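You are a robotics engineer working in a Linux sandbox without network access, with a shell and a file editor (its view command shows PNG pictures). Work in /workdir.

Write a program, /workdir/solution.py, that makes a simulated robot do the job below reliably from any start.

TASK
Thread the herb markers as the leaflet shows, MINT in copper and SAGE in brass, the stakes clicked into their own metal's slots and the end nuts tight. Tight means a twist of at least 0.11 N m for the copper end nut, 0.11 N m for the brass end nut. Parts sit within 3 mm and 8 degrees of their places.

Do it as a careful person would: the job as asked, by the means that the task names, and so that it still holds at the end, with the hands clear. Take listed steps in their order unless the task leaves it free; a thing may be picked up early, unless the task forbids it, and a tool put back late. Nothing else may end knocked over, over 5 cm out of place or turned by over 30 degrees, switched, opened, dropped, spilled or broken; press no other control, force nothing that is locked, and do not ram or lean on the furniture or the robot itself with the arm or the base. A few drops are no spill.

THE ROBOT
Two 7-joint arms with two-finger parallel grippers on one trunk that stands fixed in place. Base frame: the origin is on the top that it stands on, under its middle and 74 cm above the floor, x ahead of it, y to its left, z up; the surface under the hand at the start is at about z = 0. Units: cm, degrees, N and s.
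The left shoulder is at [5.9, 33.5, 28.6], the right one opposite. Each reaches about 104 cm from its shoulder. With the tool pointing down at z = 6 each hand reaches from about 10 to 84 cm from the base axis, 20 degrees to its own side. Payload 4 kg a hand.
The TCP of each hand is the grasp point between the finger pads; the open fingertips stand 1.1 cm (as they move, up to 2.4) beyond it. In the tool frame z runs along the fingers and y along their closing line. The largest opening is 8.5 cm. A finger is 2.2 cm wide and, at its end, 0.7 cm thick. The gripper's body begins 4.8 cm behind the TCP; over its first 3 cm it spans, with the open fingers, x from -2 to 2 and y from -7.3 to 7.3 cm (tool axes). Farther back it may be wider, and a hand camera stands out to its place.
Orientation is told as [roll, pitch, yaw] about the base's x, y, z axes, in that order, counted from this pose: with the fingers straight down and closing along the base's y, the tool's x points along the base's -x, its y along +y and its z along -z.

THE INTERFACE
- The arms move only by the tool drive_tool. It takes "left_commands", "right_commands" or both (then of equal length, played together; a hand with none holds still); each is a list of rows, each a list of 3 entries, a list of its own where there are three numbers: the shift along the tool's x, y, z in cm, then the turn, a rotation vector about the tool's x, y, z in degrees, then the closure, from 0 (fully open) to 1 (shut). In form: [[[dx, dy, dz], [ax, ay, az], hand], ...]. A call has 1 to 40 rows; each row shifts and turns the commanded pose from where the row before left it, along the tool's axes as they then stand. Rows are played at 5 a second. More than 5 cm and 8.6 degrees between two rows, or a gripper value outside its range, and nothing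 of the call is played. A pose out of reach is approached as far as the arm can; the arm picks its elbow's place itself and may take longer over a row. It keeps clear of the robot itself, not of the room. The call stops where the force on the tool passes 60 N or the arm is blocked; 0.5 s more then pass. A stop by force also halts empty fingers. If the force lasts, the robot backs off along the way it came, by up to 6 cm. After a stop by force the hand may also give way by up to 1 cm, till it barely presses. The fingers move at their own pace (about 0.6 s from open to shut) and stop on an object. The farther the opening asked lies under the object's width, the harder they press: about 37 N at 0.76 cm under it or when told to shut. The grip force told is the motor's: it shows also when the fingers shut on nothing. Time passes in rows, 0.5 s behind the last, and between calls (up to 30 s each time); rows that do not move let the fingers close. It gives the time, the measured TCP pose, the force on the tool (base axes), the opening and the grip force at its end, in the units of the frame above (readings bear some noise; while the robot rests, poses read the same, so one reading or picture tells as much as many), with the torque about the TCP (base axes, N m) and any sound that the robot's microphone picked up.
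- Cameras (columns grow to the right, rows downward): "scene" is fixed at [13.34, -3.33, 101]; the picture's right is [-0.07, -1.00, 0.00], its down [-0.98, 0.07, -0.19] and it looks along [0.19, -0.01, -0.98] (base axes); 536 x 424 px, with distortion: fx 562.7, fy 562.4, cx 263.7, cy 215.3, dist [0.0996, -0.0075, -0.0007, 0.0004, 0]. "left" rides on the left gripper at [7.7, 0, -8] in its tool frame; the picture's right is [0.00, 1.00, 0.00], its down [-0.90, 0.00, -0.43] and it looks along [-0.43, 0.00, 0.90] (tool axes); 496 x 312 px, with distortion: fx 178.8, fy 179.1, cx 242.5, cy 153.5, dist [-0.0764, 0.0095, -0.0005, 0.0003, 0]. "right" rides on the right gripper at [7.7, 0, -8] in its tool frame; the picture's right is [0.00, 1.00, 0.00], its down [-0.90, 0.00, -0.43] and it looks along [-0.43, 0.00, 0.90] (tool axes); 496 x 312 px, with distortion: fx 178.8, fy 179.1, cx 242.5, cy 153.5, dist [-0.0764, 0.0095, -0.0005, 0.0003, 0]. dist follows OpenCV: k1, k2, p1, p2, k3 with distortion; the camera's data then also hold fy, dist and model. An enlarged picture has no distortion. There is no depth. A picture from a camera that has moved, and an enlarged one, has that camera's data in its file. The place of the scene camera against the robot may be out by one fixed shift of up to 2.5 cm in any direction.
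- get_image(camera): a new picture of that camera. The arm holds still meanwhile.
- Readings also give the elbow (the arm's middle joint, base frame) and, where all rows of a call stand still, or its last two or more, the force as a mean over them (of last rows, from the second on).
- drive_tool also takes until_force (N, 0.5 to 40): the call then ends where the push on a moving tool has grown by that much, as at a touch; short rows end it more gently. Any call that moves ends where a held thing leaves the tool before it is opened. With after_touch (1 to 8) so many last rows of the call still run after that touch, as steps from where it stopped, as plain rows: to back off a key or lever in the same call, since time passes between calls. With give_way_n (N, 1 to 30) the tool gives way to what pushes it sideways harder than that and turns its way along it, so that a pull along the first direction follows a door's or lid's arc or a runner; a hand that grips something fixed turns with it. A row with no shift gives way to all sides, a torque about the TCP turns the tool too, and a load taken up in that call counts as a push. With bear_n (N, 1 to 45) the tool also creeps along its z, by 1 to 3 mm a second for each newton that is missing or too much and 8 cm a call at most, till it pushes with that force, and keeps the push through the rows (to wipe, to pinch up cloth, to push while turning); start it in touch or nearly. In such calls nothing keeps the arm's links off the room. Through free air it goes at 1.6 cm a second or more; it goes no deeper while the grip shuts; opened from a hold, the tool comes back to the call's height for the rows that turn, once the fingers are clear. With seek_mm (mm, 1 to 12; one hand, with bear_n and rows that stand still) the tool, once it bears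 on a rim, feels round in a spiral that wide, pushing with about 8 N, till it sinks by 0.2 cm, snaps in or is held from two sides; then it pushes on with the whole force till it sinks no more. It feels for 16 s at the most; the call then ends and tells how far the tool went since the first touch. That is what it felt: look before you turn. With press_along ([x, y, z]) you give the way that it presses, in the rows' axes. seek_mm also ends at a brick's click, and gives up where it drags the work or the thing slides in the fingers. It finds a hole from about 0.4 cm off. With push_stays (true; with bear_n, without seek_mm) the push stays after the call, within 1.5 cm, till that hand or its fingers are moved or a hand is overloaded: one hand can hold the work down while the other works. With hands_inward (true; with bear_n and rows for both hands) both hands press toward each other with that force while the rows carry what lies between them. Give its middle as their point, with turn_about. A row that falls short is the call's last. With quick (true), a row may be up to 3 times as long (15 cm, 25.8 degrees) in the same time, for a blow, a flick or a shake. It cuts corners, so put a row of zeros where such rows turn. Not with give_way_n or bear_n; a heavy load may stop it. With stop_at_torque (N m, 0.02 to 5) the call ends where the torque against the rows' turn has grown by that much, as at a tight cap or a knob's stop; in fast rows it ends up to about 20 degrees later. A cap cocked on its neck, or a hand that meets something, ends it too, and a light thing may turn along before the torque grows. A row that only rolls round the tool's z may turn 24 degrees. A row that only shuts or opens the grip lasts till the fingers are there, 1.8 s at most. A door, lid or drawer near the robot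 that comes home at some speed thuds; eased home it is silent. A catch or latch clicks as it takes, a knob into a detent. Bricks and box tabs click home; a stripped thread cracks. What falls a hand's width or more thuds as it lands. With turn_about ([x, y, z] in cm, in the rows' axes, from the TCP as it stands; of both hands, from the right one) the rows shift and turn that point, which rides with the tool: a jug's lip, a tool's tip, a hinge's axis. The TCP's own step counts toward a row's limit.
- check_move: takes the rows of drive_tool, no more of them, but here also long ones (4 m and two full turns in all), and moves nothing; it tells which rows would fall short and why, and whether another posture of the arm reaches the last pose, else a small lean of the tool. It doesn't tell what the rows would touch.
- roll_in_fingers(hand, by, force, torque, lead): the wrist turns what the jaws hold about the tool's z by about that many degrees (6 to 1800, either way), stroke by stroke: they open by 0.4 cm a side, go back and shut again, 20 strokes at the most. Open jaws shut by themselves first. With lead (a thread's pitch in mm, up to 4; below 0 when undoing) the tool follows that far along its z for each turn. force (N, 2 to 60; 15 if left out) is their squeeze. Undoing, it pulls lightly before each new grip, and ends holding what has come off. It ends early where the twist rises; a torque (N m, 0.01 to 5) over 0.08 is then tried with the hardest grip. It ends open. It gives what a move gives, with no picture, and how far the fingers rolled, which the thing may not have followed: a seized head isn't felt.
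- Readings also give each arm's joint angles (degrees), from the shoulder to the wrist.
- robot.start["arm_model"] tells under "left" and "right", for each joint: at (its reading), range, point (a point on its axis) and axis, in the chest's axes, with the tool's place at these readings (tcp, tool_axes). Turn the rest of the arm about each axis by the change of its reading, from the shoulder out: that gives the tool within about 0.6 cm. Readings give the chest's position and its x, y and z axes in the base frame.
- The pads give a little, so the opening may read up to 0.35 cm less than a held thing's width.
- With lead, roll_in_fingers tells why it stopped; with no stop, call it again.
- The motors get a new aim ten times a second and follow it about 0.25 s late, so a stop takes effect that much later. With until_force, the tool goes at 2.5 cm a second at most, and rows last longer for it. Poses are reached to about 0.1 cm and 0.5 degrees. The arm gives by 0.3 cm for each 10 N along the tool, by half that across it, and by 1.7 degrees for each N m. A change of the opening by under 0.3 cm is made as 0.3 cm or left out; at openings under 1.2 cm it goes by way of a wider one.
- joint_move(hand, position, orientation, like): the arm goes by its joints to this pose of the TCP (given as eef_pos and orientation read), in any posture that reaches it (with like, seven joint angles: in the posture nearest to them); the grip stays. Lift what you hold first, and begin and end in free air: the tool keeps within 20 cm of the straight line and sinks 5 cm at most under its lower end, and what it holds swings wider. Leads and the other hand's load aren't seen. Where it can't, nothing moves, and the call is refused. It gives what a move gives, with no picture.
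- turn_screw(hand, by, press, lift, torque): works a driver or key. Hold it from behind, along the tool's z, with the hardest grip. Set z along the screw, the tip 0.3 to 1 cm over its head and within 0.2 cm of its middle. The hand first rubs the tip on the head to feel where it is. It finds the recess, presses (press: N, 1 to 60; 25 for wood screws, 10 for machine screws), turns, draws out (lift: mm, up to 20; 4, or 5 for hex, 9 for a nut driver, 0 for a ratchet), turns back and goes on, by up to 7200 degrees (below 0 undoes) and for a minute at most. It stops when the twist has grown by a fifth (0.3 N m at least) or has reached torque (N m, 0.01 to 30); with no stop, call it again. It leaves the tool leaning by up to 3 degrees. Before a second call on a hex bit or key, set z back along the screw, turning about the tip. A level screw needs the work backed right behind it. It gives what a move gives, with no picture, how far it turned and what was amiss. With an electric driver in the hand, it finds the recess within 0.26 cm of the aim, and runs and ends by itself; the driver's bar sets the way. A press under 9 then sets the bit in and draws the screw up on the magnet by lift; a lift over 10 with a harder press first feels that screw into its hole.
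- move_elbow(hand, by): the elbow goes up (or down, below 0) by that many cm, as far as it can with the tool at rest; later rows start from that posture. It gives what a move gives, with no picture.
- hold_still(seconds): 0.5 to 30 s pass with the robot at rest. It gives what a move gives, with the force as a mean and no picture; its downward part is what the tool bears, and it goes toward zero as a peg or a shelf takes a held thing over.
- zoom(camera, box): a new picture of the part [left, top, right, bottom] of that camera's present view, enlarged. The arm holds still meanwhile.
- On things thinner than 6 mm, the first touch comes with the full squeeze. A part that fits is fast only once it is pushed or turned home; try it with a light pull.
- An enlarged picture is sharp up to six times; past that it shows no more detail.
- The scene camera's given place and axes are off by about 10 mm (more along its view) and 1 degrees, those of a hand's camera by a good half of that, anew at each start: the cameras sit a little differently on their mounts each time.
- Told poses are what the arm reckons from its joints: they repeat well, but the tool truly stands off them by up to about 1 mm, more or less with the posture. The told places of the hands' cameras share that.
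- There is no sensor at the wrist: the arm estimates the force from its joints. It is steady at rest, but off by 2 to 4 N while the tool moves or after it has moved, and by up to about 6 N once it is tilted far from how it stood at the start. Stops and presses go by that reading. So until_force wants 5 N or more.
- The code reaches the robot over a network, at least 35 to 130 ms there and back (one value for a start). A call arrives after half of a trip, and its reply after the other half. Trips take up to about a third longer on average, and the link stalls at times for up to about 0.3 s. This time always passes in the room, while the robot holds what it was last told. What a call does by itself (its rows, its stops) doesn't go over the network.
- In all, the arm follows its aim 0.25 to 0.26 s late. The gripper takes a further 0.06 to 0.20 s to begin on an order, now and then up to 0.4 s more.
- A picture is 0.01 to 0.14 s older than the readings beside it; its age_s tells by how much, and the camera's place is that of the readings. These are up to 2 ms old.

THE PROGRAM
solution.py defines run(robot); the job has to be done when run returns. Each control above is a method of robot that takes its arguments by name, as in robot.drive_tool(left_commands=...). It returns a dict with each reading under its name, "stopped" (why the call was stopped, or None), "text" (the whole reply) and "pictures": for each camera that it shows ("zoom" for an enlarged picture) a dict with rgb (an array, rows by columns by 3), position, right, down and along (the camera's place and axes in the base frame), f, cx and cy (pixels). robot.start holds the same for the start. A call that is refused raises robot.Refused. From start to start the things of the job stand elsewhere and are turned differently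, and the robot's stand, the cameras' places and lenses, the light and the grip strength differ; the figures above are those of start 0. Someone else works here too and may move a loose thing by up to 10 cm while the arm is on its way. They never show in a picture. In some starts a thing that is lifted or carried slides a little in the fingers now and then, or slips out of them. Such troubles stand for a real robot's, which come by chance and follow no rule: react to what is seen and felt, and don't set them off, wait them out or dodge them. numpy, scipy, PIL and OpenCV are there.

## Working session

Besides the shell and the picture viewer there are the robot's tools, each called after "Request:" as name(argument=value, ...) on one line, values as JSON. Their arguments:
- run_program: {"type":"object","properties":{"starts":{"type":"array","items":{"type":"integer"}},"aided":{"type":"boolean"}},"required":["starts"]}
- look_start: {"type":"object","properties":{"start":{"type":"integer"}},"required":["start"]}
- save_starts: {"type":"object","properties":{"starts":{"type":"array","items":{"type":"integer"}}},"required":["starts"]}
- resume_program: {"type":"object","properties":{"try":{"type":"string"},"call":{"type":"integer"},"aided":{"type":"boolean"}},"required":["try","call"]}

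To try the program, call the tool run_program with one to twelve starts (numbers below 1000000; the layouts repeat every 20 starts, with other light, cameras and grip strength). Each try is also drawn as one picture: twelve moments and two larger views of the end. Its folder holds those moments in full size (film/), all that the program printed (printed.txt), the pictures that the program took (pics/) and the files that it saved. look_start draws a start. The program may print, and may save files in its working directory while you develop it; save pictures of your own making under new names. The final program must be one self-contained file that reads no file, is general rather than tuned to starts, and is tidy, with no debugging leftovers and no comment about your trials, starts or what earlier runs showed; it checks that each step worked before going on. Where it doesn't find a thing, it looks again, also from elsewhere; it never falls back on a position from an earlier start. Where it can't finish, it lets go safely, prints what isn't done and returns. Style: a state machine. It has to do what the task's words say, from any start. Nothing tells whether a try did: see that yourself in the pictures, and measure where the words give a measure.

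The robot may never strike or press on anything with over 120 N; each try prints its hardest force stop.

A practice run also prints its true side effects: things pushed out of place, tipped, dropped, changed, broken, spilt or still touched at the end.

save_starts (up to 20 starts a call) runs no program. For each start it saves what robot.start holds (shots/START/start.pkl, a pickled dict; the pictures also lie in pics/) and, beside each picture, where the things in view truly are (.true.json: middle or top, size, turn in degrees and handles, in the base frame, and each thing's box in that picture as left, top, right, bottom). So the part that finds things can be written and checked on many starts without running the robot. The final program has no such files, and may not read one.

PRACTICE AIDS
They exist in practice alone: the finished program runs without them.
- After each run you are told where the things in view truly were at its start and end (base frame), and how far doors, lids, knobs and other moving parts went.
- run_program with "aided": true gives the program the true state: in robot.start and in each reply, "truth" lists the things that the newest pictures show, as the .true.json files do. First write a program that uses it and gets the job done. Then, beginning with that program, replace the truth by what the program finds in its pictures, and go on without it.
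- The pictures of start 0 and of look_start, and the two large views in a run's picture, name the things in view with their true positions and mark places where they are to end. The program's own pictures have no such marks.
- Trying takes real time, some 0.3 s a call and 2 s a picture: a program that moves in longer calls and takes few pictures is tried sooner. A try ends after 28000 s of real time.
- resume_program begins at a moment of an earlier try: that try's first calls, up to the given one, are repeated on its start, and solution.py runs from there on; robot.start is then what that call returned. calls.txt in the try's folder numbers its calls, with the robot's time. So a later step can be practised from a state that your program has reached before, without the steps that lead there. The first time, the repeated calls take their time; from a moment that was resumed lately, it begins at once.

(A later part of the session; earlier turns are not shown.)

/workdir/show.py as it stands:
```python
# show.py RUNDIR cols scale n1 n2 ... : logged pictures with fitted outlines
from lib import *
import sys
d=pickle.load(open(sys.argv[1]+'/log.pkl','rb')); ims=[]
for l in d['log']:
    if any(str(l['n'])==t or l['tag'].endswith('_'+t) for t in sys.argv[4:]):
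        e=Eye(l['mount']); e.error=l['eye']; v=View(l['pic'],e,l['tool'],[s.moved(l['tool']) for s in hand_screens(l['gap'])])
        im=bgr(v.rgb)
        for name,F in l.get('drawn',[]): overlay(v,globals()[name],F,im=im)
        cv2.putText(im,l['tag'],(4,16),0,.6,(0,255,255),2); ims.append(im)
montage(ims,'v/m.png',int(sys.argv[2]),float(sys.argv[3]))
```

View /workdir/v/m.png

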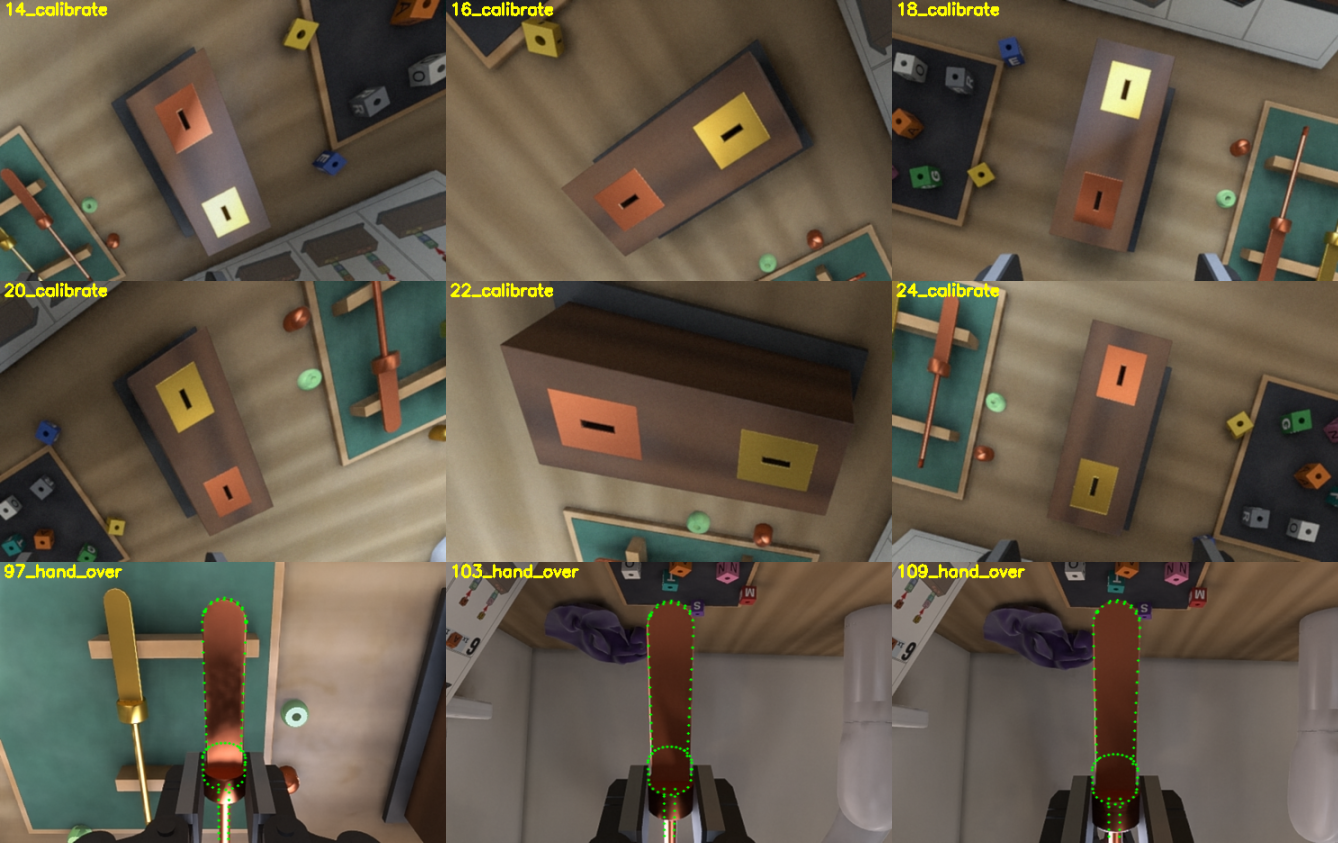

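```bash
cd /workdir && cut -c1-250 runs/017_start3/trace.txt | grep -v "zoom" | sed -n '38,75p;118,215p'
```

```text
  #40 t=150 drive_tool right  -> [ 36.43 -25.49  15.21] z[ 0.    0.01 -1.  ] yaw -0 gap 8.52 F[-1.  -0.3 -1.2] 
    locate_stake: [ 30.9  -18.5    2.76] z[ 1.   -0.   -0.01] head 89.9 moved [ 0.06 -0.01  0.12]
== PICK_STAKE after #41 t=150 : copper stake in its slot
  #42 t=153 drive_tool right  -> [ 36.45 -25.45  15.22] z[ 0.  0. -1.] yaw -0 gap 3.16 F[-0.9 -0.2 -1.1] 
  #43 t=155 joint_move right  -> [ 31.54 -18.5   11.6 ] z[-0.01 -0.   -1.  ] yaw -0 gap 3.16 F[-1.2  0.6  0.4] 
  #45 t=156 drive_tool right  -> [ 31.57 -18.45   7.01] z[-0.01 -0.   -1.  ] yaw -0 gap 3.16 F[-0.4 -1.3 -0.2] 
  #46 t=157 drive_tool right {'until_force': 6.0} -> [ 31.53 -18.44   4.52] z[-0.01 -0.   -1.  ] yaw 0 gap 3.16 F[0.9 0.  0.3] 
  #47 t=158 drive_tool right  -> [ 31.52 -18.44   4.54] z[-0.01 -0.   -1.  ] yaw 0 gap 1.79 F[0.9 0.1 0.3] 
  #48 t=160 drive_tool right  -> [ 31.52 -18.51  11.58] z[-0.01 -0.   -1.  ] yaw 0 gap 1.79 F[-0.3  0.5 -0.9] 
== HAND_OVER after #48 t=160 : copper stake in its slot
    stake_in_fingers: share 0.76 change [ 0.02  0.08  0.06  0.   -0.25 -0.11] foot moved [0.07 0.05 0.08]
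  #50 t=172 joint_move right  -> [36.06 -9.1  23.38] z[-0.04  0.82 -0.57] yaw 91 gap 1.79 F[-1.5  1.8 -1.3] 
  #51 t=173 drive_tool left  -> [40.   40.   32.02] z[-0. -0. -1.] yaw 60 gap 2.52 F[1.8 0.9 1.3] 
  #52 t=176 joint_move left  -> [36.03  0.13 36.61] z[ 0.01 -0.57 -0.82] yaw 0 gap 2.52 F[-0.2  0.5  1.9] 
  #53 t=177 joint_move left  -> [35.93  0.15 33.54] z[ 0.   -0.57 -0.82] yaw 0 gap 2.52 F[-1.4  1.5  2.2] 
    stake_in_fingers: share 0.72 change [ 0.01 -0.23  0.01 -6.22 -0.16 -1.56] foot moved [-0.02  0.77 -0.48]
  #55 t=179 drive_tool left  -> [35.95 -1.18 33.82] z[ 0.   -0.48 -0.88] yaw -1 gap 2.52 F[-1.5  1.4  1.8] 
  #56 t=182 drive_tool left {'until_force': 6.0} -> [35.93 -4.85 27.25] z[ 0.   -0.48 -0.87] yaw -1 gap 2.52 F[-0.1  1.1  0.6] 
  #57 t=184 drive_tool left  -> [35.91 -4.88 27.24] z[ 0.   -0.49 -0.87] yaw -1 gap 0.48 F[ 0.3 -1.6  1.6] 
  #58 t=185 drive_tool right  -> [36.06 -9.12 23.48] z[-0.03  0.82 -0.57] yaw 90 gap 3.56 F[-0.3  1.8 -1.2] 
  #59 t=186 drive_tool right  -> [ 36.29 -14.08  26.88] z[-0.03  0.82 -0.57] yaw 90 gap 3.56 F[ 0.9  1.  -2.1] 
  cpu 3.0
== INSERT after #59 t=186 : copper stake in its slot
  #60 t=190 joint_move right  -> [ 39.99 -40.01  32.01] z[ 0. -0. -1.] yaw 90 gap 3.56 F[-0.3  0.2 -0.4] 
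    stake_in_fingers: share 0.77 change [-0.03 -0.01 -0.09  0.54  0.16  2.28] foot moved [ 0.05 -0.09 -0.06]
  #62 t=195 joint_move left  -> [27.63 -3.29 23.29] z[-0. -0. -1.] yaw 51 gap 0.48 F[ 0.2 -1.3  1.9] 
    track_jig: moved 0.07296589207481291 share 0.76 [30.24  0.36  7.4 ] z[0. 0. 1.] head -126.1
    stake_in_fingers: share 0.76 change [ 0.06 -0.    0.13 -0.02 -0.07 -0.03] foot moved [-0.04 -0.05  0.13]
  #65 t=196 drive_tool left  -> [27.61 -3.22 20.6 ] z[-0. -0. -1.] yaw 52 gap 0.48 F[1.9 0.7 1.2] 
    stake_in_fingers: share 0.78 change [-0.01 -0.   -0.02 -0.18 -0.04  0.66] foot moved [-0.02  0.01 -0.02]
  #67 t=197 drive_tool left  -> [27.65 -3.23 20.16] z[-0. -0. -1.] yaw 51 gap 0.48 F[-0.4  0.1  1.5] 
  #68 t=200 drive_tool left {'until_force': 6.0} -> [27.57 -3.23 18.47] z[-0. -0. -1.] yaw 51 gap 0.48 F[0.4 0.7 0.7] 
  #69 t=202 drive_tool left {'until_force': 6.0} -> [27.58 -3.27 14.14] z[-0. -0. -1.] yaw 51 gap 0.48 F[-1.   0.6  1.1] 
  #70 t=203 drive_tool left  -> [27.6  -3.26 13.82] z[-0. -0. -1.] yaw 51 gap 0.48 F[ 0.8  0.7 -1. ] 
  #71 t=204 drive_tool left  -> [27.62 -3.31 13.73] z[-0. -0. -1.] yaw 51 gap 0.48 F[0.4 1.5 6. ] 
  #72 t=205 drive_tool left  -> [27.62 -3.32 13.72] z[ 0. -0. -1.] yaw 51 gap 0.48 F[-0.4  2.1 12.2] 
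  #73 t=207 drive_tool left  -> [27.58 -3.31 13.61] z[ 0. -0. -1.] yaw 51 gap 0.48 F[-2.1  2.6 14.1] heard: snap
  #74 t=208 drive_tool left  -> [27.57 -3.32 13.41] z[ 0. -0. -1.] yaw 51 gap 0.48 F[-3.4  4.  17.2] 
    stake_in_fingers: share 0.80 change [ 0.03 -0.    0.07  0.09 -0.09 -0.13] foot moved [-0.02 -0.04  0.07]
  #114 t=283 drive_tool left  -> [32.9   3.99 20.69] z[ 0.  0. -1.] yaw 52 gap 0.48 F[-1.   1.5  1.4] 
    stake_in_fingers: share 0.76 change [-0.    0.   -0.   -0.06 -0.02 -0.16] foot moved [-0.  0. -0.]
  #116 t=284 drive_tool left  -> [32.94  4.01 20.37] z[ 0.  0. -1.] yaw 52 gap 0.48 F[1.6 0.6 2.2] 
  #117 t=286 drive_tool left {'until_force': 6.0} -> [32.95  3.98 18.7 ] z[ 0.  0. -1.] yaw 52 gap 0.48 F[-1.3  0.9 -0.3] 
  #118 t=289 drive_tool left {'until_force': 6.0} -> [33.    3.98 14.26] z[ 0.  0. -1.] yaw 52 gap 0.48 F[ 0.4 -0.1  0.1] 
  #119 t=290 drive_tool left  -> [32.97  4.   13.97] z[ 0. -0. -1.] yaw 52 gap 0.48 F[ 0.9 -0.4  2.4] 
  #120 t=291 drive_tool left  -> [32.97  3.99 13.84] z[ 0.  0. -1.] yaw 52 gap 0.48 F[-0.7  1.1  5.1] 
  #121 t=292 drive_tool left  -> [32.98  3.95 13.83] z[ 0.  0. -1.] yaw 52 gap 0.48 F[-1.2  2.   9.6] 
  #122 t=293 drive_tool left  -> [32.92  3.95 13.73] z[ 0.  0. -1.] yaw 52 gap 0.48 F[-3.4  3.2 14.3] heard: snap
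  #123 t=295 drive_tool left  -> [32.89  3.94 13.45] z[ 0.  0. -1.] yaw 52 gap 0.48 F[-3.9  4.4 17.3] 
  #124 t=296 drive_tool left  -> [32.91  3.92 13.18] z[ 0.  0. -1.] yaw 52 gap 0.48 F[-2.1  6.5 17.9] 
  #125 t=297 drive_tool left  -> [32.91  3.91 12.97] z[ 0.  0. -1.] yaw 52 gap 0.48 F[-4.   5.1 19.6] 
  #126 t=298 drive_tool left  -> [32.91  3.91 12.97] z[ 0.  0. -1.] yaw 52 gap 0.48 F[-4.9  6.3 25.4] 
  #127 t=299 drive_tool left  -> [32.91  3.91 12.96] z[ 0.  0. -1.] yaw 52 gap 0.48 F[-4.8  6.4 25.4] 
  #128 t=300 drive_tool left  -> [32.9   3.9  12.98] z[ 0.  0. -1.] yaw 52 gap 2.48 F[0.2 0.9 1.6] 
  #129 t=302 drive_tool left  -> [32.98  4.12 23.32] z[ 0.   -0.01 -1.  ] yaw 52 gap 2.48 F[0.5 1.1 0.4] 
  #130 t=302 drive_tool left  -> [32.93  3.85 24.2 ] z[ 0.  0. -1.] yaw 52 gap 2.48 F[-0.2  0.8  0.4] 
== CHECK after #130 t=302 : brass stake in its slot
  #131 t=304 drive_tool left  -> [29.27 -0.89 24.19] z[ 0.  0. -1.] yaw 52 gap 2.48 F[ 0.6 -0.5 -1.3] 
    track_jig: moved 0.008724973316785933 share 0.89 [30.25  0.35  7.4 ] z[0. 0. 1.] head -126.3
    seated: share 0.78 off [ 0.02 -0.04  0.04 -0.08 -0.06 -0.  ] [truth threading jig err [2.58 3.69 3.74] yaw 54.0]
== NEXT_STEP after #133 t=304 : glass bead on the copper stake
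== FIND_PART after #133 t=304 : glass bead on the copper stake
  #134 t=308 joint_move left  -> [35.1  14.93 22.01] z[ 0.    0.01 -1.  ] yaw 115 gap 2.48 F[1.3 0.7 1.6] 
  #135 t=310 joint_move left  -> [31.48 29.73 13.52] z[ 0. -0. -1.] yaw -180 gap 2.48 F[2.3 0.  1.1] 
  #137 t=312 drive_tool left  -> [31.42 43.68 13.46] z[ 0. -0. -1.] yaw -180 gap 2.48 F[ 0.1 -0.1  1.5] 
    recognise: [35.04 36.68  0.9 ] floors [0.0] -> G bead [35.07 36.64  0.9 ] z[0.05 1.   0.  ] head -2.7 level True [truth green letter bead err [-0.03 -0.06  0.  ] yaw 177.0]
== FIND_PART after #138 t=312 : glass bead on the copper stake
  #139 t=315 joint_move left  -> [40.   39.98 31.98] z[ 0. -0. -1.] yaw 150 gap 2.48 F[ 0.5  0.1 -0.4] 
  #140 t=318 joint_move right  -> [ 34.42 -38.57  14.25] z[-0. -0. -1.] yaw 135 gap 3.56 F[0.4 0.6 0.4] 
  #142 t=320 drive_tool right  -> [ 44.38 -28.65  14.3 ] z[-0. -0. -1.] yaw 135 gap 3.56 F[-1.5  0.4 -0.5] 
    recognise: [ 41.94 -36.18   1.7 ] floors [0.0, 0.8] -> glass bead [ 42.35 -36.26   0.52] z[-0.  0.  1.] head -0.0 level True [truth round glass bead err [ 0.05 -0.06 -0.08] yaw 81.0]
  cpu 3.3
== FIND_PART after #143 t=320 : glass bead on the copper stake
== PICK_PART after #143 t=320 : glass bead on the copper stake
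    plan_grasp: right cost 1.1 tool z[ 0. -0. -1.] y[-1.  0. -0.] opening 3.4 held [-0.4   0.    2.11] z[-0.  0. -1.]
  #144 t=326 drive_tool right  -> [ 44.34 -28.7   14.3 ] z[-0. -0. -1.] yaw 135 gap 3.56 F[-1.2  0.3 -0.2] 
  #145 t=328 joint_move right  -> [ 42.3  -36.67   8.74] z[-0.  0. -1.] yaw 90 gap 3.56 F[ 0.4  0.5 -0.2] 
    follow: share 0.60 moved [-0.04  0.01 -0.  ] -0.0 [truth round glass bead err [ 0.   -0.04 -0.  ] yaw 81.0]
  #147 t=329 drive_tool right  -> [ 42.26 -36.62   5.07] z[-0.  0. -1.] yaw 90 gap 3.56 F[-1.  -0.2  0.6] 
  #148 t=331 drive_tool right {'until_force': 6.0} -> [ 42.32 -36.61   2.7 ] z[-0.  0. -1.] yaw 90 gap 3.56 F[ 0.   0.  -1.1] 
  #149 t=332 drive_tool right  -> [ 42.32 -36.62   2.71] z[-0.  0. -1.] yaw 90 gap 1.79 F[-0.2  0.  -1. ] 
    in_fingers: agree 0.57 held [-0.4   0.02  2.11] z[-0.  0. -1.] change [-0.    0.02 -0.  ] 0.0 [truth round glass bead err [-0.   -0.01  0.  ] yaw 81.0]
  #151 t=333 drive_tool right  -> [ 42.27 -36.61   9.77] z[-0.  0. -1.] yaw 90 gap 1.79 F[-0.4  0.7  0.2] 
== THREAD after #151 t=333 : glass bead on the copper stake
  #152 t=337 joint_move right  -> [27.98 -3.49 26.54] z[-0. -0. -1.] yaw 145 gap 1.79 F[-0.3  0.6 -1. ] 
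  #153 t=338 joint_move right  -> [27.87 -3.47 23.46] z[ 0.  0. -1.] yaw 145 gap 1.79 F[ 0.7  0.5 -0.4] 
    track_jig: moved 0.05567472765947461 share 0.80 [30.27  0.31  7.4 ] z[0. 0. 1.] head -126.4
    in_fingers: agree 0.66 held [-0.71  0.01  2.53] z[-0.02  0.   -1.  ] change [-0.31 -0.01  0.42] 1.2 [truth round glass bead err [-0.31  0.14 -0.47] yaw 136.0]
  #156 t=339 drive_tool right  -> [28.24 -3.76 21.42] z[-0.02  0.01 -1.  ] yaw 145 gap 1.79 F[ 0.2 -0.1 -0.2] 
  #157 t=341 drive_tool right {'until_force': 6.0} -> [28.22 -3.68 20.48] z[-0.02  0.01 -1.  ] yaw 145 gap 1.79 F[-0.6  0.4  0.4] stopped in row 8 (right hand): the force on the tool changed by as much as was asked; the commanded pose now lies on the
  #158 t=351 drive_tool right {'bear_n': 8, 'seek_mm': 4, 'press_along': [0.02, -0.0, 1.0]} -> [27.89 -3.58 12.94] z[-0.02  0.01 -1.  ] yaw 145 gap 1.79 F[-0.4 -0.6  2. ] the right tool went since the first touch: [-0.33, 0.1, -7.53] | stopped in row
  #159 t=351 drive_tool right {'until_force': 6.0} -> [27.89 -3.59 13.33] z[-0.02  0.01 -1.  ] yaw 145 gap 1.79 F[ 1.   0.7 -0.9] 
  #160 t=352 drive_tool right  -> [27.9  -3.59 13.33] z[-0.02  0.01 -1.  ] yaw 145 gap 3.0 F[ 1.2  0.8 -1. ] 
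  #161 t=354 drive_tool right  -> [27.85 -3.61 24.27] z[-0.02  0.01 -1.  ] yaw 145 gap 3.0 F[-0.2  0.5 -1.2] 
== CHECK after #161 t=354 : glass bead on the copper stake
  #162 t=355 drive_tool right  -> [32.87 -7.02 24.14] z[-0.02  0.02 -1.  ] yaw 145 gap 3.0 F[ 0.2  1.  -0.8] 
    track_jig: moved 0.03832616133514041 share 0.88 [30.3   0.32  7.4 ] z[0. 0. 1.] head -126.3
    seated: share 0.59 off [-0.05 -0.04  0.03  0.11 -0.03 -0.  ] [truth round glass bead err [ 0.04 -0.04  0.03] yaw 119.0]
== NEXT_STEP after #164 t=355 : glass bead on the brass stake
== FIND_PART after #164 t=355 : glass bead on the brass stake
  #165 t=360 joint_move right  -> [ 20.77 -41.14  14.83] z[-0.18  0.18 -0.97] yaw 135 gap 3.0 F[-0.3  1.5 -0.8] 
  #167 t=362 drive_tool right  -> [ 30.7  -31.16  14.82] z[-0.19  0.18 -0.97] yaw 135 gap 3.0 F[-0.9  1.2 -1.4] 
    recognise: [ 25.89 -36.32   1.7 ] floors [0.0, 0.8] -> glass bead [ 26.06 -36.4    0.63] z[-0.  0.  1.] head -0.0 level True [truth round glass bead err [ 0.06 -0.    0.03] yaw -95.0]
  cpu 3.2
== FIND_PART after #168 t=362 : glass bead on the brass stake
== PICK_PART after #168 t=362 : glass bead on the brass stake
    plan_grasp: right cost 6.3 tool z[ 0.    0.5  -0.87] y[-1.  0. -0.] opening 3.4 held [0.7  0.   2.31] z[-0.5  -0.   -0.87]
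  #169 t=372 drive_tool right  -> [ 30.66 -31.2   14.83] z[-0.18  0.18 -0.97] yaw 135 gap 3.41 F[-0.7  1.1 -0.9] 
  #170 t=375 joint_move right  -> [ 26.03 -39.94   8.14] z[-0.    0.5  -0.87] yaw 90 gap 3.41 F[-0.9  1.8 -0.3] 
    follow: share 0.64 moved [-0.05  0.02  0.  ] 0.0 [truth round glass bead err [0.01 0.02 0.  ] yaw -95.0]
  #172 t=376 drive_tool right  -> [ 25.95 -38.14   5.  ] z[-0.    0.5  -0.86] yaw 90 gap 3.41 F[-0.2  1.3 -1.1] 
  #173 t=377 drive_tool right {'until_force': 6.0} -> [ 26.02 -36.89   2.98] z[-0.    0.5  -0.87] yaw 90 gap 3.41 F[-0.2  1.9  0.6] 
  #174 t=378 drive_tool right  -> [ 26.02 -36.9    2.99] z[-0.    0.5  -0.87] yaw 90 gap 1.85 F[-0.3  1.9  0.7] 
    in_fingers: agree 0.64 held [0.68 0.03 2.31] z[-0.5  -0.   -0.87] change [-0.02  0.03  0.  ] 0.0 [truth round glass bead err [-0.01  0.07  0.05] yaw -95.0]
  #176 t=380 drive_tool right  -> [ 26.02 -36.91   9.94] z[-0.    0.5  -0.87] yaw 90 gap 1.85 F[-0.6  1.9 -0.7] 
  cpu 6.8
== SET_DOWN after #176 t=380 : glass bead on the brass stake
  #177 t=384 joint_move right  -> [ 36.8  -38.27  22.04] z[-0.14  0.45 -0.88] yaw 103 gap 1.85 F[-1.5  1.2 -0.7] 
  #178 t=386 joint_move right  -> [ 48.22 -34.25  10.06] z[-0.21  0.37 -0.91] yaw 120 gap 1.85 F[-1.   1.5 -0.1] 
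    in_fingers: agree 0.77 held [0.49 0.01 2.63] z[-0.51 -0.   -0.86] change [-0.19 -0.02  0.32] 0.6 [truth round glass bead err [-0.13  0.33 -0.23] yaw -65.0]
  #180 t=387 joint_move right  -> [ 48.38 -34.59  10.34] z[-0.21  0.37 -0.91] yaw 120 gap 1.85 F[-1.1  1.2  0.5] 
    in_fingers: agree 0.75 held [0.49 0.01 2.63] z[-0.51 -0.   -0.86] change [ 0. -0. -0.] 0.0 [truth round glass bead err [-0.16  0.29 -0.15] yaw -65.0]
  #182 t=388 drive_tool right  -> [ 48.3  -34.59   5.35] z[-0.21  0.37 -0.9 ] yaw 120 gap 1.85 F[-1.2  2.5  0.2] 
  #183 t=390 drive_tool right {'until_force': 6.0} -> [ 48.32 -34.59   3.34] z[-0.21  0.37 -0.9 ] yaw 120 gap 1.85 F[-1.9  1.2  0.3] 
  #184 t=391 drive_tool right  -> [ 48.32 -34.59   3.32] z[-0.21  0.37 -0.9 ] yaw 120 gap 3.24 F[-1.8  1.3  0.3] 
  #185 t=392 drive_tool right  -> [ 48.3  -34.54  10.34] z[-0.21  0.37 -0.91] yaw 120 gap 3.24 F[-1.2  3.8 -0.2] 
== FIND_PART after #185 t=392 : glass bead on the brass stake
  #186 t=394 joint_move right  -> [ 40.47 -36.43  13.4 ] z[ 0.  0. -1.] yaw 135 gap 3.24 F[0.6 1.  0. ] 
  #188 t=396 drive_tool right  -> [ 50.39 -26.51  13.32] z[-0.  0. -1.] yaw 135 gap 3.24 F[ 0.1  0.9 -0.3] 
    recognise: [ 47.98 -34.01   0.75] floors [0.0] -> glass bead [ 48.11 -34.41   0.52] z[-0. -0.  1.] head 0.0 level True [truth round glass bead err [ 0.01 -0.01 -0.08] yaw -67.0]
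== FIND_PART after #189 t=396 : glass bead on the brass stake
== PICK_PART after #189 t=396 : glass bead on the brass stake
    plan_grasp: right cost 0.0 tool z[ 0.  0. -1.] y[-0.71 -0.71 -0.  ] opening 3.4 held [0.   0.   2.11] z[-0. -0. -1.]
  #190 t=400 drive_tool right  -> [ 50.36 -26.56  13.34] z[-0.  0. -1.] yaw 135 gap 3.52 F[ 0.1  1.  -0.2] 
  #191 t=401 joint_move right  -> [ 48.07 -34.45   8.66] z[-0.  0. -1.] yaw 135 gap 3.52 F[0.  0.  0.9] 
    follow: share 0.62 moved [ 0.02 -0.02  0.  ] 0.0 [truth round glass bead err [ 0.03 -0.03  0.  ] yaw -67.0]
```

```bash
cd /workdir && cut -c1-200 runs/017_start3/trace.txt | grep -v "zoom" | sed -n '216,420p' | grep -v "^  #.*drive_tool [a-z]*  ->\|^== FIND\|cpu" | head -150
```

```text
  #194 t=404 drive_tool right {'until_force': 6.0} -> [ 48.25 -34.42   2.79] z[-0.  0. -1.] yaw 135 gap 3.52 F[-0.2  0.4  0.1] 
    in_fingers: agree 0.63 held [-0.07 -0.    2.11] z[-0. -0. -1.] change [-0.07 -0.    0.  ] 0.0 [truth round glass bead err [0.01 0.03 0.08] yaw -67.0]
== THREAD after #197 t=406 : glass bead on the brass stake
  #198 t=410 joint_move right  -> [33.06  3.9  26.52] z[-0. -0. -1.] yaw 130 gap 1.68 F[ 1.4  0.3 -0.6] 
  #199 t=411 joint_move right  -> [33.02  3.89 23.49] z[-0. -0. -1.] yaw 130 gap 1.68 F[-0.8  0.9  0.8] 
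    track_jig: moved 0.040867237924639026 share 0.85 [30.3   0.34  7.4 ] z[0. 0. 1.] head -126.5
    in_fingers: agree 0.63 held [-0.09 -0.02  2.11] z[-0. -0. -1.] change [-0.01 -0.01 -0.  ] 0.0 [truth round glass bead err [ 0.08 -0.04  0.08] yaw -72.0]
  #203 t=415 drive_tool right {'until_force': 6.0} -> [33.02  3.86 19.26] z[ 0.  0. -1.] yaw 130 gap 1.68 F[0.1 1.1 0.1] 
  #204 t=418 drive_tool right {'until_force': 6.0} -> [33.04  3.89 13.35] z[-0. -0. -1.] yaw 130 gap 1.68 F[-0.3  0.7 -0.3] 
== CHECK after #206 t=420 : glass bead on the brass stake
    track_jig: moved 0.04010364979649186 share 0.82 [30.28  0.31  7.4 ] z[0. 0. 1.] head -126.4
    seated: share 0.58 off [-0.07 -0.05 -0.01 -0.02 -0.18 -0.  ] [truth round glass bead err [-0.04  0.01 -0.01] yaw -73.0]
== NEXT_STEP after #209 t=421 : E bead on the brass stake
  #210 t=425 joint_move right  -> [ 39.96 -39.96  32.03] z[ 0.  0. -1.] yaw 60 gap 3.04 F[-0.2  1.1 -0.5] 
  #211 t=430 joint_move left  -> [18.84 12.79 14.31] z[ 0.  0. -1.] yaw 135 gap 2.48 F[-1.  -0.8  2.9] 
    recognise: [26.34 15.17  1.7 ] floors [0.8] -> E bead [26.49 15.2   1.62] z[0. 0. 1.] head -13.0 level True [truth blue letter bead err [-0.01 -0.   -0.08] yaw 168.0]
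== PICK_PART after #214 t=432 : E bead on the brass stake
    plan_grasp: left cost 0.3 tool z[ 0.  0. -1.] y[-0.97  0.23  0.  ] opening 3.4 held [0.   0.   2.21] z[ 0.  0. -1.]
  #216 t=435 joint_move left  -> [26.45 15.17  9.88] z[-0. -0. -1.] yaw 77 gap 3.41 F[1.2 1.2 2.1] 
    follow: share 0.82 moved [0.   0.02 0.01] 0.9 [truth blue letter bead err [-0.01  0.01  0.01] yaw 168.0]
  #219 t=438 drive_tool left {'until_force': 6.0} -> [26.54 15.21  3.94] z[-0.  0. -1.] yaw 78 gap 3.41 F[-0.5 -1.3  0.9] 
    in_fingers: agree 0.70 held [-0.    0.02  2.21] z[ 0.  0. -1.] change [-0.    0.02  0.  ] 0.0 [truth blue letter bead err [0.03 0.02 0.05] yaw 168.0]
== THREAD after #222 t=441 : E bead on the brass stake
  #223 t=444 joint_move left  -> [33.03  3.93 30.01] z[ 0. -0. -1.] yaw 145 gap 1.79 F[0.1 1.9 0.4] 
  #224 t=446 joint_move left  -> [32.98  3.98 23.88] z[ 0. -0. -1.] yaw 145 gap 1.79 F[ 0.7 -3.   1.3] 
    track_jig: moved 0.0627836816163173 share 0.83 [30.23  0.32  7.4 ] z[0. 0. 1.] head -126.5
    in_fingers: agree 0.74 held [-0.   -0.01  2.21] z[ 0. -0. -1.] change [ 0.   -0.03 -0.  ] 0.0 [truth blue letter bead err [-0.01 -0.02 -0.03] yaw -125.0]
  #228 t=449 drive_tool left {'until_force': 6.0} -> [32.87  3.92 19.66] z[ 0. -0. -1.] yaw 145 gap 1.79 F[ 2.  -0.2  1.9] 
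  #229 t=452 drive_tool left {'until_force': 6.0} -> [32.89  3.89 13.33] z[ 0. -0. -1.] yaw 145 gap 1.79 F[0.8 0.  1.4] 
== CHECK after #231 t=455 : E bead on the brass stake
    track_jig: moved 0.03605948523930516 share 0.83 [30.22  0.33  7.4 ] z[0. 0. 1.] head -126.6
    seated: share 0.83 off [ 0.06  0.02  0.06 -0.5  -0.03  1.97] [truth blue letter bead err [-0.01 -0.02  0.06] yaw -125.0]
== NEXT_STEP after #234 t=456 : T bead on the copper stake
  #235 t=459 joint_move left  -> [35.73 18.59 14.33] z[ 0. -0. -1.] yaw 180 gap 3.0 F[-1.4  1.   1.3] 
    recognise: [39.27 25.57  1.7 ] floors [0.8] -> T bead [39.4  25.58  1.66] z[0. 0. 1.] head 55.6 level True [truth teal letter bead err [-0.   -0.02 -0.04] yaw -124.0]
== PICK_PART after #238 t=460 : T bead on the copper stake
    plan_grasp: left cost 0.2 tool z[ 0.  0. -1.] y[-0.57 -0.82  0.  ] opening 3.4 held [0.   0.   2.21] z[ 0.  0. -1.]
  #240 t=464 joint_move left  -> [39.4  25.53  9.91] z[ 0.  0. -1.] yaw 146 gap 3.41 F[0.4 0.6 2. ] 
    follow: share 0.80 moved [-0.04  0.01  0.01] 0.6 [truth teal letter bead err [-0.04 -0.01  0.01] yaw -124.0]
  #243 t=466 drive_tool left {'until_force': 6.0} -> [39.35 25.56  3.85] z[-0.  0. -1.] yaw 146 gap 3.41 F[-0.6  1.5  2.6] 
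    in_fingers: agree 0.72 held [ 0.04 -0.    2.21] z[ 0. -0. -1.] change [ 0.04 -0.    0.  ] 0.0 [truth teal letter bead err [-0.03  0.03  0.03] yaw -124.0]
== THREAD after #246 t=469 : T bead on the copper stake
  #247 t=472 joint_move left  -> [27.56 -3.26 30.03] z[ 0.  0. -1.] yaw 145 gap 1.79 F[0.7 2.8 3. ] 
  #248 t=473 joint_move left  -> [27.46 -3.21 23.89] z[ 0. -0. -1.] yaw 145 gap 1.79 F[ 1.1 -0.5  1.6] 
    track_jig: moved 0.09063761745032821 share 0.81 [30.26  0.31  7.4 ] z[0. 0. 1.] head -126.3
    in_fingers: agree 0.73 held [ 0.03 -0.03  2.21] z[ 0. -0. -1.] change [-0.   -0.02 -0.  ] 0.0 [truth teal letter bead err [ 0.   -0.01 -0.02] yaw -125.0]
  #252 t=477 drive_tool left {'until_force': 6.0} -> [27.54 -3.35 19.71] z[ 0. -0. -1.] yaw 145 gap 1.79 F[1.1 0.4 2.8] 
  #253 t=480 drive_tool left {'until_force': 6.0} -> [27.51 -3.31 13.33] z[ 0.  0. -1.] yaw 145 gap 1.79 F[0.  0.7 0.8] 
== CHECK after #255 t=483 : T bead on the copper stake
    track_jig: moved 0.04186740853713407 share 0.81 [30.23  0.31  7.4 ] z[0. 0. 1.] head -126.4
    seated: share 0.83 off [ 0.05  0.01  0.07 -0.58 -0.09  2.12] [truth teal letter bead err [-0.06 -0.06  0.07] yaw -124.0]
== NEXT_STEP after #258 t=484 : G bead on the brass stake
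== PICK_PART after #258 t=484 : G bead on the brass stake
    plan_grasp: left cost 8.9 tool z[-0.01 -0.26 -0.97] y[ 1.   -0.05  0.  ] opening 3.4 held [0.   0.   2.21] z[ 0.97  0.   -0.26]
  #260 t=486 joint_move left  -> [32.46 -6.8  27.28] z[ 0.  0. -1.] yaw 145 gap 3.41 F[ 0.8 -0.6 -0.2] 
  #261 t=490 joint_move left  -> [35.06 38.76  8.84] z[-0.01 -0.26 -0.97] yaw -93 gap 3.41 F[0.3 0.6 1.8] 
    follow: share 0.79 moved [ 0.04 -0.    0.01] 0.6 [truth green letter bead err [ 0.01 -0.06  0.01] yaw 177.0]
  #264 t=492 drive_tool left {'until_force': 6.0} -> [35.11 37.18  3.15] z[-0.01 -0.26 -0.97] yaw -92 gap 3.41 F[0.2 1.  0.3] 
    in_fingers: agree 0.71 held [ 0.05 -0.02  2.33] z[ 0.96  0.   -0.27] change [ 0.05 -0.02  0.12] 0.7 [truth green letter bead err [-0.03 -0.07  0.  ] yaw 178.0]
== SET_DOWN after #267 t=494 : G bead on the brass stake
  #268 t=501 joint_move left  -> [27.59 20.05 22.  ] z[-0.42 -0.42 -0.8 ] yaw 146 gap 1.79 F[ 1.1 -0.1  1.6] 
  #269 t=506 joint_move left  -> [15.77  7.02  9.33] z[-0.75 -0.44 -0.5 ] yaw 30 gap 1.79 F[1.3 0.1 2.4] 
    in_fingers: agree 0.75 held [ 0.04 -0.02  2.33] z[ 0.96  0.   -0.27] change [-0.01  0.    0.  ] 0.0 [truth green letter bead err [ 0.01 -0.02 -0.1 ] yaw -60.0]
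  #272 t=509 drive_tool left {'until_force': 6.0} -> [15.75  7.03  2.33] z[-0.75 -0.43 -0.5 ] yaw 30 gap 1.79 F[-0.3  0.6  1.2] 
  #275 t=514 joint_move left  -> [17.58 13.02 13.8 ] z[ 0. -0. -1.] yaw 0 gap 3.2 F[ 0.8 -0.9  1.1] 
    recognise: [13.99  5.99  1.2 ] floors [0.0] -> G bead [14.11  6.07  0.83] z[0. 0. 1.] head 31.8 level True [truth green letter bead err [ 0.01  0.07 -0.07] yaw -57.0]
== PICK_PART after #278 t=516 : G bead on the brass stake
    plan_grasp: left cost 1.1 tool z[ 0.  0. -1.] y[0.85 0.53 0.  ] opening 3.4 held [0.   0.   2.21] z[ 0.  0. -1.]
  #280 t=521 joint_move left  -> [14.09  6.09  9.11] z[ 0.  0. -1.] yaw -58 gap 3.48 F[-0.6 -0.6  2.1] 
    follow: share 0.83 moved [-0.   -0.04  0.  ] 0.9 [truth green letter bead err [0.01 0.04 0.  ] yaw -57.0]
  #283 t=523 drive_tool left {'until_force': 6.0} -> [14.16  5.99  3.17] z[-0. -0. -1.] yaw -57 gap 3.48 F[1.2 0.9 1.6] 
    in_fingers: agree 0.74 held [ 0.09 -0.    2.21] z[ 0. -0. -1.] change [ 0.09 -0.    0.  ] 0.0 [truth green letter bead err [0.01 0.07 0.07] yaw -57.0]
== THREAD after #286 t=526 : G bead on the brass stake
  #287 t=530 joint_move left  -> [32.98  4.01 29.97] z[-0. -0. -1.] yaw 55 gap 1.79 F[-0.7  2.   0.7] 
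  #288 t=531 joint_move left  -> [32.92  3.97 23.91] z[-0. -0. -1.] yaw 55 gap 1.79 F[0.  0.  1.6] 
    track_jig: moved 0.07210997786272583 share 0.87 [30.28  0.34  7.4 ] z[0. 0. 1.] head -126.2
    in_fingers: agree 0.72 held [0.09 0.   2.22] z[ 0.  0. -1.] change [-0.    0.01  0.  ] 0.0 [truth green letter bead err [-0.04 -0.    0.09] yaw 55.0]
  #292 t=534 drive_tool left {'until_force': 6.0} -> [33.    4.03 19.7 ] z[-0. -0. -1.] yaw 55 gap 1.79 F[1.6 0.1 0.6] 
  #293 t=537 drive_tool left {'until_force': 6.0} -> [32.99  3.99 14.79] z[-0. -0. -1.] yaw 55 gap 1.79 F[ 1.4 -0.7  2.8] 
== CHECK after #295 t=539 : G bead on the brass stake
    track_jig: moved 0.032426708443017885 share 0.89 [30.26  0.34  7.4 ] z[0. 0. 1.] head -126.3
    seated: share 0.86 off [ 0.03  0.01  0.03 -0.12  0.02  0.61] [truth green letter bead err [0.01 0.04 0.03] yaw 55.0]
== NEXT_STEP after #298 t=540 : N bead on the copper stake
  #299 t=542 joint_move left  -> [29.57 -0.96 27.29] z[-0. -0. -1.] yaw 55 gap 3.04 F[ 1.  -2.1  0.4] 
  #300 t=545 joint_move left  -> [30.91 48.96 13.57] z[ 0.    0.5  -0.87] yaw 90 gap 3.04 F[ 2.5 -1.7  1. ] 
    recognise: [37.92 52.12  0.9 ] floors [0.0] -> None [truth purple cloth err [-8.78  3.72 -0.7 ] yaw None]
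  #304 t=554 joint_move left  -> [18.14 21.13 13.61] z[-0.35  0.36 -0.86] yaw 135 gap 3.04 F[-0.6  0.3  1. ] 
    recognise: [20.81 28.35  0.9 ] floors [0.0] -> None [truth pink letter bead err [-0.09 -0.05 -0.  ] yaw -100.0]
  #308 t=565 joint_move left  -> [44.86 43.44 12.12] z[-0.    0.25 -0.97] yaw -90 gap 3.04 F[ 1.9 -0.6 -0.4] 
    recognise: [37.92 50.15  0.9 ] floors [0.0] -> None [truth purple cloth err [-8.78  1.75 -0.7 ] yaw None]
  #312 t=573 joint_move left  -> [39.99 40.01 31.99] z[ 0.  0. -1.] yaw -120 gap 3.04 F[0.7 0.1 1.9] 
  #313 t=584 joint_move right  -> [22.44  3.48 22.  ] z[ 0.26  0.   -0.97] yaw -0 gap 3.04 F[ 0.8 -0.7  0. ] 
  #314 t=586 joint_move right  -> [22.38  3.39 13.94] z[ 0.26 -0.   -0.97] yaw 0 gap 3.0 F[ 0.6 -0.2  0. ] 
    recognise: [22.18 -3.59  0.9 ] floors [0.0] -> None [truth threading jig err [-8.12 -3.89 -2.8 ] yaw 54.0]
  #318 t=593 joint_move right  -> [ 34.32 -11.72  22.03] z[-0.  0. -1.] yaw -90 gap 3.04 F[-1.4  0.  -0.6] 
  #319 t=594 joint_move right  -> [ 34.12 -11.76  13.45] z[-0. -0. -1.] yaw -90 gap 3.04 F[0.6 0.2 0.4] 
    recognise: [27.17 -8.12  0.9 ] floors [0.0] -> None [truth brass end nut err [ 2.87  5.48 -0.  ] yaw -146.0]
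  #323 t=603 joint_move right  -> [ 39.97 -40.01  32.02] z[ 0.  0. -1.] yaw 120 gap 3.04 F[-0.3  0.3  0.6] 
  #324 t=606 joint_move left  -> [29.9  18.36 14.28] z[-0.  0. -1.] yaw 135 gap 3.04 F[1.3 0.  1.2] 
    recognise: [37.33 20.82  1.7 ] floors [0.8] -> O bead [37.37 20.88  1.63] z[0. 0. 1.] head 3.3 level True [truth white letter bead err [-0.03 -0.02 -0.07] yaw -87.0]
  #328 t=612 joint_move left  -> [23.29  6.24 13.52] z[ 0.  0. -1.] yaw 135 gap 3.04 F[0.7 0.2 0.8] 
    recognise: [30.8   8.67  0.9 ] floors [0.0] -> None [truth threading jig err [ 0.5   8.37 -2.8 ] yaw 54.0]
  #332 t=617 joint_move left  -> [30.02 13.2  14.31] z[ 0.  0. -1.] yaw 135 gap 3.04 F[-0.5  0.  -0.1] 
    recognise: [37.48 15.62  1.7 ] floors [0.8] -> R bead [37.39 15.71  1.67] z[0. 0. 1.] head 10.7 level True [truth white letter bead err [-0.01 -5.19 -0.03] yaw -87.0]
  #336 t=624 joint_move left  -> [49.12 42.07 13.44] z[-0.01 -0.   -1.  ] yaw -90 gap 3.04 F[-1.9 -0.2  2.8] 
    recognise: [42.16 45.61  0.9 ] floors [0.0] -> None [truth purple cloth err [-4.54 -2.79 -0.7 ] yaw None]
  #340 t=631 joint_move left  -> [39.42  3.22 13.97] z[-0.19 -0.18 -0.97] yaw -135 gap 3.04 F[ 0.2 -0.3 -0.1] 
    recognise: [34.59  8.37  0.9 ] floors [0.0] -> None [truth grey letter bead err [-2.81 -7.33 -0.8 ] yaw -80.0]
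== SEARCH after #343 t=633 : N bead on the copper stake
  #344 t=647 joint_move left  -> [35.78 23.02 35.64] z[-0.19  0.   -0.98] yaw 0 gap 3.04 F[ 0.1 -0.7  0.2] 
    take_in: stakes {} spots (42,46 co) (39,48 co) (38,52 N ) (38,50 N ) (37,16 R !) (37,21 O !) (35,8 co) (34,30 I ) (32,21 S ) (31,9 O ) (25,36 A ) (25,19 M ) (22,-4 O ) (21,28 N ) (35,-43 R ) (27,-
== SEARCH after #345 t=647 : N bead on the copper stake
  #346 t=651 joint_move left  -> [39.97 39.99 31.96] z[ 0. -0. -1.] yaw 60 gap 3.04 F[ 0.5 -0.3  1. ] 
  #347 t=661 joint_move right  -> [ 35.77 -23.    35.69] z[-0.19  0.   -0.98] yaw -0 gap 3.04 F[-1.  -0.2  1.2] 
    take_in: stakes {} spots (42,46 co) (39,48 co) (38,52 N ) (38,50 N ) (37,16 R !) (37,21 O !) (35,8 co) (34,30 I ) (32,21 S ) (31,9 O ) (25,36 A ) (25,19 M ) (22,-4 O ) (21,28 N ) (35,-43 R ) (27,-
== SEARCH after #348 t=661 : N bead on the copper stake
  #349 t=665 joint_move right  -> [ 40.04 -40.07  32.  ] z[ 0.  0. -1.] yaw -60 gap 3.04 F[0.1 0.1 0.1] 
  #350 t=669 joint_move left  -> [36.78 -0.01 35.6 ] z[-0.19  0.   -0.98] yaw -0 gap 3.04 F[ 1.4 -0.3 -0.2] 
    track_jig: moved 0.05760210164216758 share 0.83 [30.25  0.35  7.4 ] z[0. 0. 1.] head -126.6
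    take_in: stakes {} spots (42,46 co) (39,48 co) (38,52 N ) (38,50 N ) (37,16 R !) (37,21 O !) (35,8 co) (34,30 I ) (32,21 S ) (31,9 O ) (25,36 A ) (25,19 M ) (22,-4 O ) (21,28 N ) (35,-43 R ) (27,-
  #352 t=676 joint_move left  -> [30.9  48.94 13.59] z[ 0.    0.5  -0.87] yaw 90 gap 3.04 F[ 1.6 -2.5  0.4] 
    recognise: [37.92 52.12  0.9 ] floors [0.0] -> None [truth purple cloth err [-8.78  3.72 -0.7 ] yaw None]
  #356 t=686 joint_move left  -> [27.98 25.68 13.59] z[-0.35 -0.36 -0.87] yaw -135 gap 3.04 F[0.5 0.9 1.8] 
    recognise: [20.81 28.35  0.9 ] floors [0.0] -> N bead [20.93 28.38  0.98] z[-0.98  0.2   0.  ] head 0.0 level True [truth pink letter bead err [ 0.03 -0.02  0.08] yaw -100.0]
== PICK_PART after #359 t=688 : N bead on the copper stake
    plan_grasp: left cost 7.5 tool z[-0.49  0.1  -0.87] y[-0.2  -0.98  0.  ] opening 3.4 held [0.   0.   2.21] z[-0.87 -0.    0.5 ]
```

```bash
cd /workdir && cut -c1-200 runs/017_start3/trace.txt | grep -A22 "PICK_PART after #359"; python3 show.py runs/017_start3 3 0.9 305 307 357 359 301 345 155 179 150
```

```text
== PICK_PART after #359 t=688 : N bead on the copper stake
    plan_grasp: left cost 7.5 tool z[-0.49  0.1  -0.87] y[-0.2  -0.98  0.  ] opening 3.4 held [0.   0.   2.21] z[-0.87 -0.    0.5 ]
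  #360 t=692 drive_tool left  -> [18.1  35.5  13.61] z[-0.35 -0.35 -0.87] yaw -135 gap 3.45 F[0.8 0.9 2.7] 
  #361 t=694 joint_move left  -> [24.93 27.48  7.99] z[-0.49  0.1  -0.87] yaw 168 gap 3.45 F[-0.6 -0.9  2.4] 
  #362 zoom left
    follow: share 0.77 moved [-0.06 -0.01  0.01] 169.0 [truth pink letter bead err [-0.03 -0.04  0.01] yaw -100.0]
  #363 t=695 drive_tool left  -> [23.11 27.9   4.91] z[-0.49  0.1  -0.86] yaw 169 gap 3.45 F[ 0.6 -0.2  1.4] 
  #364 t=697 drive_tool left {'until_force': 6.0} -> [21.93 28.14  2.82] z[-0.49  0.09 -0.87] yaw 170 gap 3.45 F[-0.4  0.2  2.4] 
  #365 t=698 drive_tool left  -> [21.94 28.13  2.82] z[-0.49  0.09 -0.87] yaw 170 gap 1.79 F[-0.4  0.2  2.6] 
  #366 zoom left
    in_fingers: agree 0.80 held [0.01 0.01 2.21] z[-0.87 -0.    0.5 ] change [0.01 0.01 0.  ] 0.0 [truth pink letter bead err [-0.05  0.03  0.  ] yaw 108.0]
  #367 t=699 drive_tool left  -> [21.9  28.19  9.86] z[-0.49  0.09 -0.87] yaw 170 gap 1.79 F[-0.7  0.   1.1] 
== SET_DOWN after #367 t=699 : N bead on the copper stake
  #368 joint_move REFUSED joint_move was refused: it found no way there; nothing moved
  SETBACK joint_move was refused: it found no way there; nothing moved
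== RECOVER after #367 t=699 : N bead on the copper stake
== SET_DOWN after #367 t=699 : N bead on the copper stake
  #368 joint_move REFUSED joint_move was refused: it found no way there; nothing moved
  SETBACK joint_move was refused: it found no way there; nothing moved
== RECOVER after #367 t=699 : N bead on the copper stake
== SET_DOWN after #367 t=699 : N bead on the copper stake
  #368 joint_move REFUSED joint_move was refused: it found no way there; nothing moved
  SETBACK joint_move was refused: it found no way there; nothing moved
```

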